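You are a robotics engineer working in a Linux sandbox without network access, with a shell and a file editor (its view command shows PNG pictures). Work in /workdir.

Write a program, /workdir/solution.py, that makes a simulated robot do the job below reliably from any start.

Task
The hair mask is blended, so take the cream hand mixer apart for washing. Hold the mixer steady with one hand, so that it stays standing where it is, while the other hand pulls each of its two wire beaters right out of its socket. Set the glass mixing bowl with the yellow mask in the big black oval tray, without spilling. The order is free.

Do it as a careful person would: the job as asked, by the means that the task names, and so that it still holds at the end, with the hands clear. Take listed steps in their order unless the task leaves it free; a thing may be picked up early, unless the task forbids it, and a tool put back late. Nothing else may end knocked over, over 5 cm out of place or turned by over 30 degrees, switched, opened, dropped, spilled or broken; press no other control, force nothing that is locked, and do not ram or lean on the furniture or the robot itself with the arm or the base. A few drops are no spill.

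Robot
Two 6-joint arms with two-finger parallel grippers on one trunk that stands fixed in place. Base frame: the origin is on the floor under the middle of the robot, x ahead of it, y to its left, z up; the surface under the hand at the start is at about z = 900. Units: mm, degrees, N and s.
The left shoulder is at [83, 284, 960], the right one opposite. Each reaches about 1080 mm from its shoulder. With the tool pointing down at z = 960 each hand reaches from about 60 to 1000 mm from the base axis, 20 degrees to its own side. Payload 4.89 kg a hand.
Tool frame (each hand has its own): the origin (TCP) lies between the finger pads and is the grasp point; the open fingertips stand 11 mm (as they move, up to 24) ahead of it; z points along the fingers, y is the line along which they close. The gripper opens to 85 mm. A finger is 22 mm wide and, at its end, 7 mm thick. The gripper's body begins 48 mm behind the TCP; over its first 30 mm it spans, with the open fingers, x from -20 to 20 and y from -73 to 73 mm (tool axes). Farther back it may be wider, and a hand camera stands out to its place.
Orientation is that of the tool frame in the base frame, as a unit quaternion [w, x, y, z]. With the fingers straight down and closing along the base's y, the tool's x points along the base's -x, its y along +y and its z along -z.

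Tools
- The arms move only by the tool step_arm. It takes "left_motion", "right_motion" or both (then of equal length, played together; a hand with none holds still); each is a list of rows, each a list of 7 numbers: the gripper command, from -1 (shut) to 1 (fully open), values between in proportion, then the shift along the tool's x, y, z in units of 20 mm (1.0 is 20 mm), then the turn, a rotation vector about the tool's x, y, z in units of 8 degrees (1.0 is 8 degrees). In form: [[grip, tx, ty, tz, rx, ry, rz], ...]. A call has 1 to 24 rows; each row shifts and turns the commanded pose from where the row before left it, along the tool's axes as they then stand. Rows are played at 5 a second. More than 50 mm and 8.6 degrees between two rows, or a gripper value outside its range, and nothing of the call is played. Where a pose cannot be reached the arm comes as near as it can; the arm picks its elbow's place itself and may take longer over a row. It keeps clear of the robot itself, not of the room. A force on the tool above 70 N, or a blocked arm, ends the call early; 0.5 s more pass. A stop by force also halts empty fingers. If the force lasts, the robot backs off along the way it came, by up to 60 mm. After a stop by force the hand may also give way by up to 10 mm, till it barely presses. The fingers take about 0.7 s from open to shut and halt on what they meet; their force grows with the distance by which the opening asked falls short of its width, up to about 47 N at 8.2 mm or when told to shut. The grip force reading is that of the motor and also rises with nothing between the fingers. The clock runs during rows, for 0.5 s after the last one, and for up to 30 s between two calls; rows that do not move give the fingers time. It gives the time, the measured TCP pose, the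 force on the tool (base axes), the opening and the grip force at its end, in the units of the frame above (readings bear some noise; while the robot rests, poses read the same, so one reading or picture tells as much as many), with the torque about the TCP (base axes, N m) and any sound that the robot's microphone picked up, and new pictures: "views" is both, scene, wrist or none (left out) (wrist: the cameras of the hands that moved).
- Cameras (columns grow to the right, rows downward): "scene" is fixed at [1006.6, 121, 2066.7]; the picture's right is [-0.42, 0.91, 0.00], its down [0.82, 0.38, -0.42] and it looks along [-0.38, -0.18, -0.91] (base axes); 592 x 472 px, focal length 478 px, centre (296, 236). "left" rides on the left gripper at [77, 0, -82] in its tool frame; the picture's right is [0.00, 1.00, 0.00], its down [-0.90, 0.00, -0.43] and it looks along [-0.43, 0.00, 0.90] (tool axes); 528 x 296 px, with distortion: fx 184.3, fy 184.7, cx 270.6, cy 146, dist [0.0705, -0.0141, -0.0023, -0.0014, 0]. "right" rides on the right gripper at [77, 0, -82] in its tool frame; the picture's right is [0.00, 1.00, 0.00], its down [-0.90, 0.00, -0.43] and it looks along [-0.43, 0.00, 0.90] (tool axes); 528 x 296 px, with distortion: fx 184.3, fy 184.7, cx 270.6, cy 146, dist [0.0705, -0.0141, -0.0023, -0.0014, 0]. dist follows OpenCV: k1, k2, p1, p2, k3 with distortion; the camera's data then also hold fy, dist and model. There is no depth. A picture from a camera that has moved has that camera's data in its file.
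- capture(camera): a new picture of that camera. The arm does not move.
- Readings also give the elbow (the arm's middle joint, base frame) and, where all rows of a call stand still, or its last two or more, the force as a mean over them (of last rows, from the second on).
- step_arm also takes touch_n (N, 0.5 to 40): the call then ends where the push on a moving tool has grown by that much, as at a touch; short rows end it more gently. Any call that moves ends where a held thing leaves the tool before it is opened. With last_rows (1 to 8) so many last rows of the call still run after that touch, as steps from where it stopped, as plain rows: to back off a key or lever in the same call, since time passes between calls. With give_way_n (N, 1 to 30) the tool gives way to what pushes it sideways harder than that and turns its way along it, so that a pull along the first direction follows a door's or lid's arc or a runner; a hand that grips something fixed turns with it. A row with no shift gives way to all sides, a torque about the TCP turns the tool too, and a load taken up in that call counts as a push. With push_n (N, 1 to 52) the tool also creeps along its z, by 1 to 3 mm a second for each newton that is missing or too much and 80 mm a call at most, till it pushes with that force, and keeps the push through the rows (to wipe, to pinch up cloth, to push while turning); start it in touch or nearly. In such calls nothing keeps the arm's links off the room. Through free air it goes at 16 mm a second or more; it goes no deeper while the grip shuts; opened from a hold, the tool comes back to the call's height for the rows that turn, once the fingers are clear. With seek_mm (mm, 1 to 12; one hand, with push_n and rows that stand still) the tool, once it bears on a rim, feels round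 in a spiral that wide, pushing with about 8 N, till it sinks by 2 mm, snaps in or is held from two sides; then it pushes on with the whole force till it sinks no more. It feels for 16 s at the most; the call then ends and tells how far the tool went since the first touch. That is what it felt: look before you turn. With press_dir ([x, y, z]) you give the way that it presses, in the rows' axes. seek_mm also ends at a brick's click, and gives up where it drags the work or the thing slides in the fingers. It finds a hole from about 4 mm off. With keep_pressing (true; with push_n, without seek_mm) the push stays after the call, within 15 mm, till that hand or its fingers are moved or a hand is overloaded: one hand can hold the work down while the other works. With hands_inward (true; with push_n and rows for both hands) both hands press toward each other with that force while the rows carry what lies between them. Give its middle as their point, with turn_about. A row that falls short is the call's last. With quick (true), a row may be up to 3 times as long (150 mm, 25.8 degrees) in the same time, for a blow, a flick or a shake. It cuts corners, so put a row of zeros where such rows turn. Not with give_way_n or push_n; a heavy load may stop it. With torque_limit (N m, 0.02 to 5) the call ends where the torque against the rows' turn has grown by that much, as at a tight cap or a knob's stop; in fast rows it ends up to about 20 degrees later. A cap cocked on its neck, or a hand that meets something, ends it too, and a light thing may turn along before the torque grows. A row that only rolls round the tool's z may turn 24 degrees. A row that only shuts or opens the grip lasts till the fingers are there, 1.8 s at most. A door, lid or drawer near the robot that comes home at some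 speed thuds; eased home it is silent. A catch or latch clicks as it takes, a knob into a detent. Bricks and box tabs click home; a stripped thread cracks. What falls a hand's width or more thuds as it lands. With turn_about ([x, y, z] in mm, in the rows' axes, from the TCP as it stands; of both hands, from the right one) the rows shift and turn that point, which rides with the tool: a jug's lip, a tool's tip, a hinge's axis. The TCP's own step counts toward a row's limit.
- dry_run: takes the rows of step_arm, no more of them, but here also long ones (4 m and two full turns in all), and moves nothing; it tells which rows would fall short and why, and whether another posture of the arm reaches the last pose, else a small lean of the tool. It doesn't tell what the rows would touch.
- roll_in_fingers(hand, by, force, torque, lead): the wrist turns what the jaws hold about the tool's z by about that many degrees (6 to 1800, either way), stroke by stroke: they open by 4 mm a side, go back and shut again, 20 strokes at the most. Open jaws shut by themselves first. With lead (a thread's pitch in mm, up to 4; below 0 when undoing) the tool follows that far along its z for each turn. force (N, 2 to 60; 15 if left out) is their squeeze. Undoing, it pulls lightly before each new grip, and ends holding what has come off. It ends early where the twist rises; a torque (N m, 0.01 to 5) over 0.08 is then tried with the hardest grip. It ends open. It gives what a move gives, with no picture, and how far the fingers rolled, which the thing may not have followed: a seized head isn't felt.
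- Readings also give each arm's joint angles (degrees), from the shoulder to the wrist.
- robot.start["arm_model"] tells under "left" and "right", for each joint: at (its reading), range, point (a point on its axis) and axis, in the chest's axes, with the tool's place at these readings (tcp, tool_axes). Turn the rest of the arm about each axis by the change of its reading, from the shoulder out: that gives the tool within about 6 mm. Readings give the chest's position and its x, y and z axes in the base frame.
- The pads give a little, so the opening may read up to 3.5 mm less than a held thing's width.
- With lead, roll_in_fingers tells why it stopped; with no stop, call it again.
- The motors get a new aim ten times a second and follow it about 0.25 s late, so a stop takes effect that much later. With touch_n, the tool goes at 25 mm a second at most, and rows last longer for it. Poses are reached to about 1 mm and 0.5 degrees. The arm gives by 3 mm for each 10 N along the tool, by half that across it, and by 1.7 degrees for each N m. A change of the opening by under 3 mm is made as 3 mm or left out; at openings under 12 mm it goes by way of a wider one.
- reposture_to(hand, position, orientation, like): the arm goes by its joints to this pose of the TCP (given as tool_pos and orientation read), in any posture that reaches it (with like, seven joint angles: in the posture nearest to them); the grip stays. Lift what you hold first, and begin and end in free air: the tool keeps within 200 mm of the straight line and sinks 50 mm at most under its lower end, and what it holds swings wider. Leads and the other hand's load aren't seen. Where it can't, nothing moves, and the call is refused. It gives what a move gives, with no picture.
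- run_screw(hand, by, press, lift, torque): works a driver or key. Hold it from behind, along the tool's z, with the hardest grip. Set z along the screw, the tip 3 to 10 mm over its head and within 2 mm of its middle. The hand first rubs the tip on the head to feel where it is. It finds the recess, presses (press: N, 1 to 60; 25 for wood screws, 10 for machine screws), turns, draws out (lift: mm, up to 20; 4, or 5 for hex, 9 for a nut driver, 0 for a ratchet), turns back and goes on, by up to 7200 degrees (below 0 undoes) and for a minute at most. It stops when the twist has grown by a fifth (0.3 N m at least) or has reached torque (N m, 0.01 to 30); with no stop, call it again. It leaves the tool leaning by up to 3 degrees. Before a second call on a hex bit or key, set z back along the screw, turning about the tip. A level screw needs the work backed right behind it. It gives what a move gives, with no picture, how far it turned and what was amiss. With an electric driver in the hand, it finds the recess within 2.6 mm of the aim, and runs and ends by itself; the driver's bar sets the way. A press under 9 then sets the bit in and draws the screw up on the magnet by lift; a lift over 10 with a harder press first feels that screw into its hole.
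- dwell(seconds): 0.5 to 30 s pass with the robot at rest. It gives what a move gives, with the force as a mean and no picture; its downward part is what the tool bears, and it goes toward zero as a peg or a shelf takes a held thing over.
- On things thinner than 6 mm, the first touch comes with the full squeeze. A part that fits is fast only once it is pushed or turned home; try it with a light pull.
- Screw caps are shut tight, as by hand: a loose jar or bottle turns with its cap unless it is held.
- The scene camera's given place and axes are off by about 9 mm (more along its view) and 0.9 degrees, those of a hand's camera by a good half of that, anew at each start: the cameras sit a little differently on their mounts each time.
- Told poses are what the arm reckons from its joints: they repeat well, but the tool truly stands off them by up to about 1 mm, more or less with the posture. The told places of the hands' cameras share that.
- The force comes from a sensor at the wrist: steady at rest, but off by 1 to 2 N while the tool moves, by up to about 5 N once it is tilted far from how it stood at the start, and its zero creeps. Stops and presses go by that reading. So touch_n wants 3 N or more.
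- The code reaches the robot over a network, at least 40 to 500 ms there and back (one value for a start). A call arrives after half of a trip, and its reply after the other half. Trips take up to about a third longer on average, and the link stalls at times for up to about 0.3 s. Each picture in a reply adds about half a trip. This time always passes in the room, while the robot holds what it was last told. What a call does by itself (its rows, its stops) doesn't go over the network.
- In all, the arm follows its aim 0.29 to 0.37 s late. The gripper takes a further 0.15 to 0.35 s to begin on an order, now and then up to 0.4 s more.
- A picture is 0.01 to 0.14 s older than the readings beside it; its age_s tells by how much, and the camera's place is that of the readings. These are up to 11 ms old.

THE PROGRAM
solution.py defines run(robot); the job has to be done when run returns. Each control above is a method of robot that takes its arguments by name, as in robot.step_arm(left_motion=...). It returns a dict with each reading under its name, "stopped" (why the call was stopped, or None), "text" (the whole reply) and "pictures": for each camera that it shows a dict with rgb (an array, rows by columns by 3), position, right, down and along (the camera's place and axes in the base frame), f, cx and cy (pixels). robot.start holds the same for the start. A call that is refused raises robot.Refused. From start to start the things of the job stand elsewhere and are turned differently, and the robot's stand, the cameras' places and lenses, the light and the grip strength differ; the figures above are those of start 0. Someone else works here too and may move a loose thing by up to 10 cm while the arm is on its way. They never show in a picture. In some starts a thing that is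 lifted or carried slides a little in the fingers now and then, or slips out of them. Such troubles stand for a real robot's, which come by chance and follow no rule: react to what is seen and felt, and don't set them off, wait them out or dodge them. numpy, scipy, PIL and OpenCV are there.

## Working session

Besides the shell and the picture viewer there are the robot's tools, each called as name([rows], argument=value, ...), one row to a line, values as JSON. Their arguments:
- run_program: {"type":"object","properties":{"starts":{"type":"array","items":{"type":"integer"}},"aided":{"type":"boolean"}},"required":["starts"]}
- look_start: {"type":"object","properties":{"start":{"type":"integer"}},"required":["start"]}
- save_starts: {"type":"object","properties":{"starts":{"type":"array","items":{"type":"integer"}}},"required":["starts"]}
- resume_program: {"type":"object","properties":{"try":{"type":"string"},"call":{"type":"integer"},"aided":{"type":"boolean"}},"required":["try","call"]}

Start 0 reads:
clock: 0.0
left_tool_pos: [439.0, 348.4, 1282.9]
left_orientation: [0.0, 0.001, 1.0, 0.0]
left_ft_force: [0.0, 0.0, 0.0]
left_moment: [0.0, 0.0, 0.0]
left_width: 85.1
left_gripper_force: 0.1
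left_joint angles: [-9.6, -13.6, 0.0, 80.8, 67.3, 90.0, -9.7]
left_elbow: [-37.2, 396.0, 1373.0]
right_tool_pos: [376.1, -95.0, 1231.2]
right_orientation: [0.0, 0.0, 1.0, 0.0]
right_ft_force: [0.0, 0.0, 0.0]
right_moment: [0.0, 0.0, 0.0]
right_width: 85.1
right_gripper_force: 0.0
right_joint angles: [28.6, -6.5, 0.0, 83.1, 76.6, 90.0, 28.6]
right_elbow: [13.9, -437.0, 1382.0]
chest position: [0.1, 0.1, 960.0]
chest axes: [[1.0, -0.0002, 0.0], [0.0002, 1.0, 0.0], [0.0, 0.0, 1.0]]
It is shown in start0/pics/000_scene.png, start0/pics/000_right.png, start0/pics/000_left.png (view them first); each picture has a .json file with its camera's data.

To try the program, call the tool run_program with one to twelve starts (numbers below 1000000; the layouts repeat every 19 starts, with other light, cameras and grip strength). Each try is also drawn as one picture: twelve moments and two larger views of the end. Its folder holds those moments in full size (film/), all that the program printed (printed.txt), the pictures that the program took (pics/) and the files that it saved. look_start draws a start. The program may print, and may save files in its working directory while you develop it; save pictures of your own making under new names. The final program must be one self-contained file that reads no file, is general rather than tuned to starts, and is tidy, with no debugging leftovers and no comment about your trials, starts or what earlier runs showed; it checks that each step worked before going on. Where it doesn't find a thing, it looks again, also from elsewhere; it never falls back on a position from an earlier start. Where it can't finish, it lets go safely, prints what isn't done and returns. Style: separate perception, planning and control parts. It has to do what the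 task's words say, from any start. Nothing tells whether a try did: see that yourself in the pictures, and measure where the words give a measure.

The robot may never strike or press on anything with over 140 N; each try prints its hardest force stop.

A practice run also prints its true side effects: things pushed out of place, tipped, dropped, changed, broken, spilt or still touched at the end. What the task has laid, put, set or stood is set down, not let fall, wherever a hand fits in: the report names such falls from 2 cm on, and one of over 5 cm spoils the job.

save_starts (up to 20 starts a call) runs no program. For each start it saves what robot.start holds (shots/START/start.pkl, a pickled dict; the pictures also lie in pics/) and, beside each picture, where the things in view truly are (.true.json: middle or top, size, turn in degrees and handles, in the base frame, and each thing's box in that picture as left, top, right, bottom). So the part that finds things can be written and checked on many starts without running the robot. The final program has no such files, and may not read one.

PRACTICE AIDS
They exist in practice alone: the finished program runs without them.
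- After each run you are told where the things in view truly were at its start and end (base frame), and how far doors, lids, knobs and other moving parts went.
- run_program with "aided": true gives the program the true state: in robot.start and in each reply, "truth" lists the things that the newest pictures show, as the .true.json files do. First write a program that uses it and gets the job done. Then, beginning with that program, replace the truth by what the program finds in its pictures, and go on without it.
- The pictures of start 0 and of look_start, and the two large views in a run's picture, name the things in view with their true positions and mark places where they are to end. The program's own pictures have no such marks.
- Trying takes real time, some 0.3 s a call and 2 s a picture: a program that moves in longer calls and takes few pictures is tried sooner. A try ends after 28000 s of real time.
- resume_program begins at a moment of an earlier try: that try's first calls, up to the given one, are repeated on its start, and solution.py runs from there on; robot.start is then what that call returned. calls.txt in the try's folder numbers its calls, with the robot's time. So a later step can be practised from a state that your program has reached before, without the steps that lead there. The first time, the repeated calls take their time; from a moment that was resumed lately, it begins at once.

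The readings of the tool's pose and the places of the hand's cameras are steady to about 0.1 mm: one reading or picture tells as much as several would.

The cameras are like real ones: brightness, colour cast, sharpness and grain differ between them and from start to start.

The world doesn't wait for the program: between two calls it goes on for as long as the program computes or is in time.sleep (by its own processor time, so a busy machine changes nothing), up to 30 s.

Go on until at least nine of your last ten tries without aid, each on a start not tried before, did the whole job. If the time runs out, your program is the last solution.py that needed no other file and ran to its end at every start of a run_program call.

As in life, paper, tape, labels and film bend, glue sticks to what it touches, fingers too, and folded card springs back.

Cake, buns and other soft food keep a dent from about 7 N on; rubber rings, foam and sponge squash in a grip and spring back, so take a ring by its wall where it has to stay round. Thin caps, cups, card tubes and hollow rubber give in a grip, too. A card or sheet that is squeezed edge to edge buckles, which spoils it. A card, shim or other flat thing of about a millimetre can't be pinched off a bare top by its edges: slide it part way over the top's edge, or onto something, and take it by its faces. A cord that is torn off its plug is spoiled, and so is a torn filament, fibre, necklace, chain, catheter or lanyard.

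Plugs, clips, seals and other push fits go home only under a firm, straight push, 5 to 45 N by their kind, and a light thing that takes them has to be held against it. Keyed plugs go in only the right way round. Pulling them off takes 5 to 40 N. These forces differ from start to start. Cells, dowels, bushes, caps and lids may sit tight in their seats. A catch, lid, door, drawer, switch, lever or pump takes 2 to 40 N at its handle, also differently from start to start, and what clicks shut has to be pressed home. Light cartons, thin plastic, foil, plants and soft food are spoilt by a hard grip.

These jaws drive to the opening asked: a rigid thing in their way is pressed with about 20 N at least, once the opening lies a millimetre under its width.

```bash
cd /workdir; ls -laR . | head -50; cat start0/pics/*.json; nproc; free -g; python3 -c "import numpy, scipy, cv2, PIL; print(numpy.__version__, scipy.__version__, cv2.__version__, PIL.__version__)"; python3 --version; pip list 2>/dev/null
```

```text
.:
total 16
drwxr-xr-x  4 agent agent 4096 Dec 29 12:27 .
drwxr-xr-x 22 root  root  4096 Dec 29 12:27 ..
drwxr-xr-x  2 agent agent 4096 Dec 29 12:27 pics
drwxr-xr-x  3 agent agent 4096 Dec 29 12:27 start0

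./pics:
total 8
drwxr-xr-x 2 agent agent 4096 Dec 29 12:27 .
drwxr-xr-x 4 agent agent 4096 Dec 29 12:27 ..

./start0:
total 12
drwxr-xr-x 3 agent agent 4096 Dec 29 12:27 .
drwxr-xr-x 4 agent agent 4096 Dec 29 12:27 ..
drwxr-xr-x 2 agent agent 4096 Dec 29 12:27 pics

./start0/pics:
total 808
drwxr-xr-x 2 agent agent   4096 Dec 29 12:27 .
drwxr-xr-x 3 agent agent   4096 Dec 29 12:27 ..
-rw-r--r-- 1 agent agent    273 Jan  1  1970 000_left.json
-rw-r--r-- 1 agent agent 191839 Jan  1  1970 000_left.png
-rw-r--r-- 1 agent agent    272 Jan  1  1970 000_right.json
-rw-r--r-- 1 agent agent 211134 Jan  1  1970 000_right.png
-rw-r--r-- 1 agent agent    195 Jan  1  1970 000_scene.json
-rw-r--r-- 1 agent agent 398095 Jan  1  1970 000_scene.png
{"position": [361.7, 349.4, 1365.4], "right": [0.0006, 1.0, 0.0013], "down": [0.9026, -0.0011, 0.4306], "along": [0.4306, 0.0008, -0.9026], "f": 184.3, "cx": 270.6, "cy": 146.0, "fy": 184.7, "dist": [0.0705, -0.0141, -0.0023, -0.0014, 0], "model": "radial", "age_s": 0.032}{"position": [299.1, -95.8, 1312.5], "right": [-0.001, 1.0, 0.0002], "down": [0.9026, 0.0008, 0.4304], "along": [0.4304, 0.0006, -0.9026], "f": 184.3, "cx": 270.6, "cy": 146.0, "fy": 184.7, "dist": [0.0705, -0.0141, -0.0023, -0.0014, 0], "model": "radial", "age_s": 0.042}{"position": [1006.6, 121.0, 2066.7], "right": [-0.4218, 0.9067, 0.0], "down": [0.821, 0.3819, -0.4244], "along": [-0.3848, -0.179, -0.9055], "f": 478.5, "cx": 296.0, "cy": 236.0, "age_s": 0.053}2
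               total        used        free      shared  buff/cache   available
Mem:               3           0           3           0           0           3
Swap:              0           0           0
2.3.5 1.16.1 4.12.0 12.3.0
Python 3.13.15
```

View /workdir/start0/pics/000_scene.png

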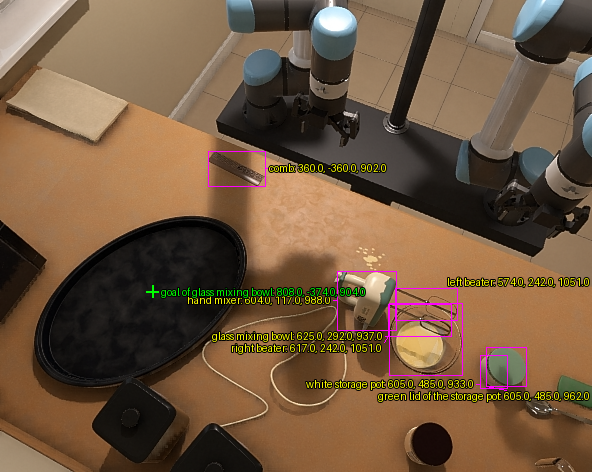

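View /workdir/start0/pics/000_right.png

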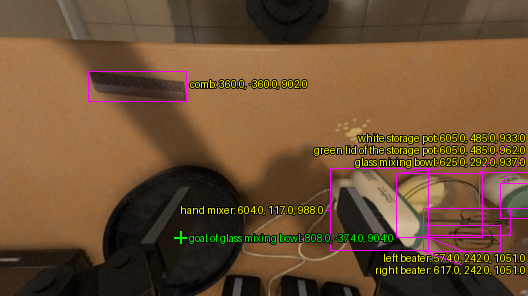

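View /workdir/start0/pics/000_left.png

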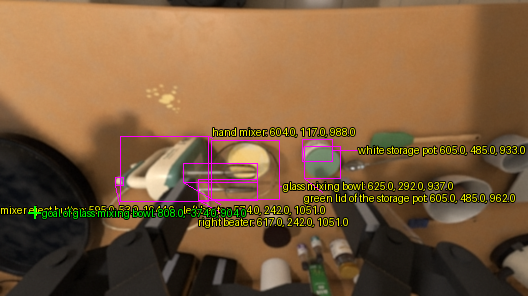

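save_starts(starts=[0,1,2,3,4,5,6,7,8,9,10,11,12,13,14,15,16,17,18])

```text
shots/0: start.pkl, pics/000_scene.true.json, pics/000_right.true.json, pics/000_left.true.json
shots/1: start.pkl, pics/000_scene.true.json, pics/000_right.true.json, pics/000_left.true.json
shots/2: start.pkl, pics/000_scene.true.json, pics/000_right.true.json, pics/000_left.true.json
shots/3: start.pkl, pics/000_scene.true.json, pics/000_right.true.json, pics/000_left.true.json
shots/4: start.pkl, pics/000_scene.true.json, pics/000_right.true.json, pics/000_left.true.json
shots/5: start.pkl, pics/000_scene.true.json, pics/000_right.true.json, pics/000_left.true.json
shots/6: start.pkl, pics/000_scene.true.json, pics/000_right.true.json, pics/000_left.true.json
shots/7: start.pkl, pics/000_scene.true.json, pics/000_right.true.json, pics/000_left.true.json
shots/8: start.pkl, pics/000_scene.true.json, pics/000_right.true.json, pics/000_left.true.json
shots/9: start.pkl, pics/000_scene.true.json, pics/000_right.true.json, pics/000_left.true.json
shots/10: start.pkl, pics/000_scene.true.json, pics/000_right.true.json, pics/000_left.true.json
shots/11: start.pkl, pics/000_scene.true.json, pics/000_right.true.json, pics/000_left.true.json
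shots/12: start.pkl, pics/000_scene.true.json, pics/000_right.true.json, pics/000_left.true.json
shots/13: start.pkl, pics/000_scene.true.json, pics/000_right.true.json, pics/000_left.true.json
shots/14: start.pkl, pics/000_scene.true.json, pics/000_right.true.json, pics/000_left.true.json
shots/15: start.pkl, pics/000_scene.true.json, pics/000_right.true.json, pics/000_left.true.json
shots/16: start.pkl, pics/000_scene.true.json, pics/000_right.true.json, pics/000_left.true.json
shots/17: start.pkl, pics/000_scene.true.json, pics/000_right.true.json, pics/000_left.true.json
shots/18: start.pkl, pics/000_scene.true.json, pics/000_right.true.json, pics/000_left.true.json
```

```bash
cd /workdir; ls -R shots/0; cat shots/0/pics/000_scene.true.json; echo; python3 -c "
import pickle
d=pickle.load(open('shots/0/start.pkl','rb'))
for k,v in d.items():
    if k=='pictures':
        for c,p in v.items():
            print(c,{kk:(vv if kk!='rgb' else vv.shape) for kk,vv in p.items()})
    else: print(k,':',v)
"
```

```text
shots/0:
pics
start.pkl

shots/0/pics:
000_left.json
000_left.png
000_left.true.json
000_right.json
000_right.png
000_right.true.json
000_scene.json
000_scene.png
000_scene.true.json
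{"time_s": 0.0, "things": [{"name": "hand mixer", "centre": [604.0, 117.0, 988.0], "size": [180.0, 102.0, 125.0], "yaw": -88.0, "tilt": 90, "foot_top_z": [898.0, 1078.0], "handles": [[595.0, 69.0, 959.0]], "box": [337, 271, 396, 330]}, {"name": "glass mixing bowl", "centre": [625.0, 292.0, 937.0], "size": [169.0, 166.0, 75.0], "yaw": 98.0, "tilt": 0, "foot_top_z": [900.0, 975.0], "box": [389, 303, 462, 375]}, {"name": "black tray", "top": [808.0, -374.0, 904.0], "size": [309.0, 199.0], "yaw": -28.0}, {"name": "left beater", "centre": [574.0, 242.0, 1051.0], "size": [40.0, 40.0, 168.0], "yaw": 90.0, "tilt": 90, "foot_top_z": [1031.0, 1071.0], "box": [395, 288, 457, 320]}, {"name": "right beater", "centre": [617.0, 242.0, 1051.0], "size": [39.0, 39.0, 168.0], "yaw": 90.0, "tilt": 90, "foot_top_z": [1032.0, 1071.0], "box": [388, 304, 451, 336]}, {"name": "mixer eject button", "centre": [595.0, 53.0, 1044.0], "moves": "slides", "axis": [0.0, 1.0, 0.0], "now": -0.0, "shut_open": [0.0, 7.0]}, {"name": "green lid of the storage pot", "centre": [605.0, 485.0, 962.0], "size": [86.0, 86.0, 13.0], "yaw": -84.0, "tilt": 0, "foot_top_z": [955.0, 968.0], "box": [486, 347, 526, 386]}, {"name": "white storage pot", "centre": [605.0, 485.0, 933.0], "size": [80.0, 80.0, 66.0], "yaw": -84.0, "tilt": 0, "foot_top_z": [900.0, 966.0], "box": [480, 355, 507, 388]}, {"name": "comb", "centre": [360.0, -360.0, 902.0], "size": [175.0, 40.0, 4.0], "yaw": -95.0, "tilt": 0, "foot_top_z": [900.0, 904.0], "box": [208, 151, 265, 186]}]}
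stopped : None
text : clock: 0.0
left_tool_pos: [439.0, 348.4, 1282.9]
left_orientation: [0.0, 0.001, 1.0, 0.0]
left_ft_force: [0.0, 0.0, 0.0]
left_moment: [0.0, 0.0, 0.0]
left_width: 85.1
left_gripper_force: 0.1
left_joint angles: [-9.6, -13.6, 0.0, 80.8, 67.3, 90.0, -9.7]
left_elbow: [-37.2, 396.0, 1373.0]
right_tool_pos: [376.1, -95.0, 1231.2]
right_orientation: [0.0, 0.0, 1.0, 0.0]
right_ft_force: [0.0, 0.0, 0.0]
right_moment: [0.0, 0.0, 0.0]
right_width: 85.1
right_gripper_force: 0.0
right_joint angles: [28.6, -6.5, 0.0, 83.1, 76.6, 90.0, 28.6]
right_elbow: [13.9, -437.0, 1382.0]
chest position: [0.1, 0.1, 960.0]
chest axes: [[1.0, -0.0002, 0.0], [0.0002, 1.0, 0.0], [0.0, 0.0, 1.0]]
clock : 0.0
left_tool_pos : [439.0, 348.4, 1282.9]
left_orientation : [0.0, 0.001, 1.0, 0.0]
left_ft_force : [0.0, 0.0, 0.0]
left_moment : [0.0, 0.0, 0.0]
left_width : 85.1
left_gripper_force : 0.1
left_joint angles : [-9.6, -13.6, 0.0, 80.8, 67.3, 90.0, -9.7]
left_elbow : [-37.2, 396.0, 1373.0]
right_tool_pos : [376.1, -95.0, 1231.2]
right_orientation : [0.0, 0.0, 1.0, 0.0]
right_ft_force : [0.0, 0.0, 0.0]
right_moment : [0.0, 0.0, 0.0]
right_width : 85.1
right_gripper_force : 0.0
right_joint angles : [28.6, -6.5, 0.0, 83.1, 76.6, 90.0, 28.6]
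right_elbow : [13.9, -437.0, 1382.0]
chest position : [0.1, 0.1, 960.0]
chest axes : [[1.0, -0.0002, 0.0], [0.0002, 1.0, 0.0], [0.0, 0.0, 1.0]]
scene {'position': array([1006.6,  121. , 2066.7]), 'right': array([-0.4218,  0.9067,  0.    ]), 'down': array([ 0.821 ,  0.3819, -0.4244]), 'along': array([-0.3848, -0.179 , -0.9055]), 'f': 478.5, 'cx': 296.0, 'cy': 236.0, 'age_s': 0.053, 'rgb': (472, 592, 3)}
right {'position': array([ 299.1,  -95.8, 1312.5]), 'right': array([-1.e-03,  1.e+00,  2.e-04]), 'down': array([9.026e-01, 8.000e-04, 4.304e-01]), 'along': array([ 4.304e-01,  6.000e-04, -9.026e-01]), 'f': 184.3, 'cx': 270.6, 'cy': 146.0, 'fy': 184.7, 'dist': array([ 0.0705, -0.0141, -0.0023, -0.0014,  0.    ]), 'model': 'radial', 'age_s': 0.042, 'rgb': (296, 528, 3)}
left {'position': array([ 361.7,  349.4, 1365.4]), 'right': array([6.0e-04, 1.0e+00, 1.3e-03]), 'down': array([ 0.9026, -0.0011,  0.4306]), 'along': array([ 4.306e-01,  8.000e-04, -9.026e-01]), 'f': 184.3, 'cx': 270.6, 'cy': 146.0, 'fy': 184.7, 'dist': array([ 0.0705, -0.0141, -0.0023, -0.0014,  0.    ]), 'model': 'radial', 'age_s': 0.032, 'rgb': (296, 528, 3)}
arm_model : {'left': {'at': [-9.61, -13.6, 0.0, 80.81, 67.26, 90.03, -9.66], 'range': [[-170.0, 170.0], [-95.0, 112.0], [0.0, 0.0], [2.0, 164.0], [-66.0, 273.0], [-170.0, 170.0], [-175.0, 175.0]], 'point': [[60.0, 420.0, 0.0], [83.0, 283.9, 0.0], [83.0, 283.9, 0.0], [-37.3, 396.4, 413.1], [319.0, 456.7, 564.9], [340.2, 331.5, 564.9], [438.9, 348.3, 465.0]], 'axis': [[0.0, 0.0, -1.0], [-0.1669, 0.986, 0.0], [0.0, 0.0, 0.0], [-0.1669, 0.986, 0.0], [0.1669, -0.986, 0.0], [0.986, 0.1669, 0.0008], [-0.0007, -0.0007, 1.0]], 'slides': [False, False, False, False, False, False, False], 'tcp': [439.0, 348.4, 322.9], 'tool_axes': [[-1.0, 0.0009, -0.0007], [0.0009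, 1.0, 0.0007], [0.0007, 0.0007, -1.0]]}, 'right': {'at': [28.6, -6.52, 0.0, 83.1, 76.61, 90.01, 28.57], 'range': [[-170.0, 170.0], [-95.0, 112.0], [0.0, 0.0], [2.0, 164.0], [-66.0, 273.0], [-170.0, 170.0], [-175.0, 175.0]], 'point': [[60.0, -420.0, 0.0], [-6.1, -298.8, 0.0], [-6.1, -298.8, 0.0], [14.3, -437.0, 422.3], [349.1, -254.4, 513.2], [288.3, -142.9, 513.2], [376.1, -95.0, 413.3]], 'axis': [[0.0, 0.0, 1.0], [-0.4787, 0.878, 0.0], [0.0, 0.0, 0.0], [-0.4787, 0.878, 0.0], [0.4787, -0.878, 0.0], [-0.878, -0.4787, -0.0005], [0.0005, 0.0001, -1.0]], 'slides': [False, False, False, False, False, False, False], 'tcp': [376.2, -95.0, 271.2], 'tool_axes': [[-1.0, -0.0006, -0.0005], [-0.0006, 1.0, 0.0001], [0.0005, 0.0001, -1.0]]}}
```

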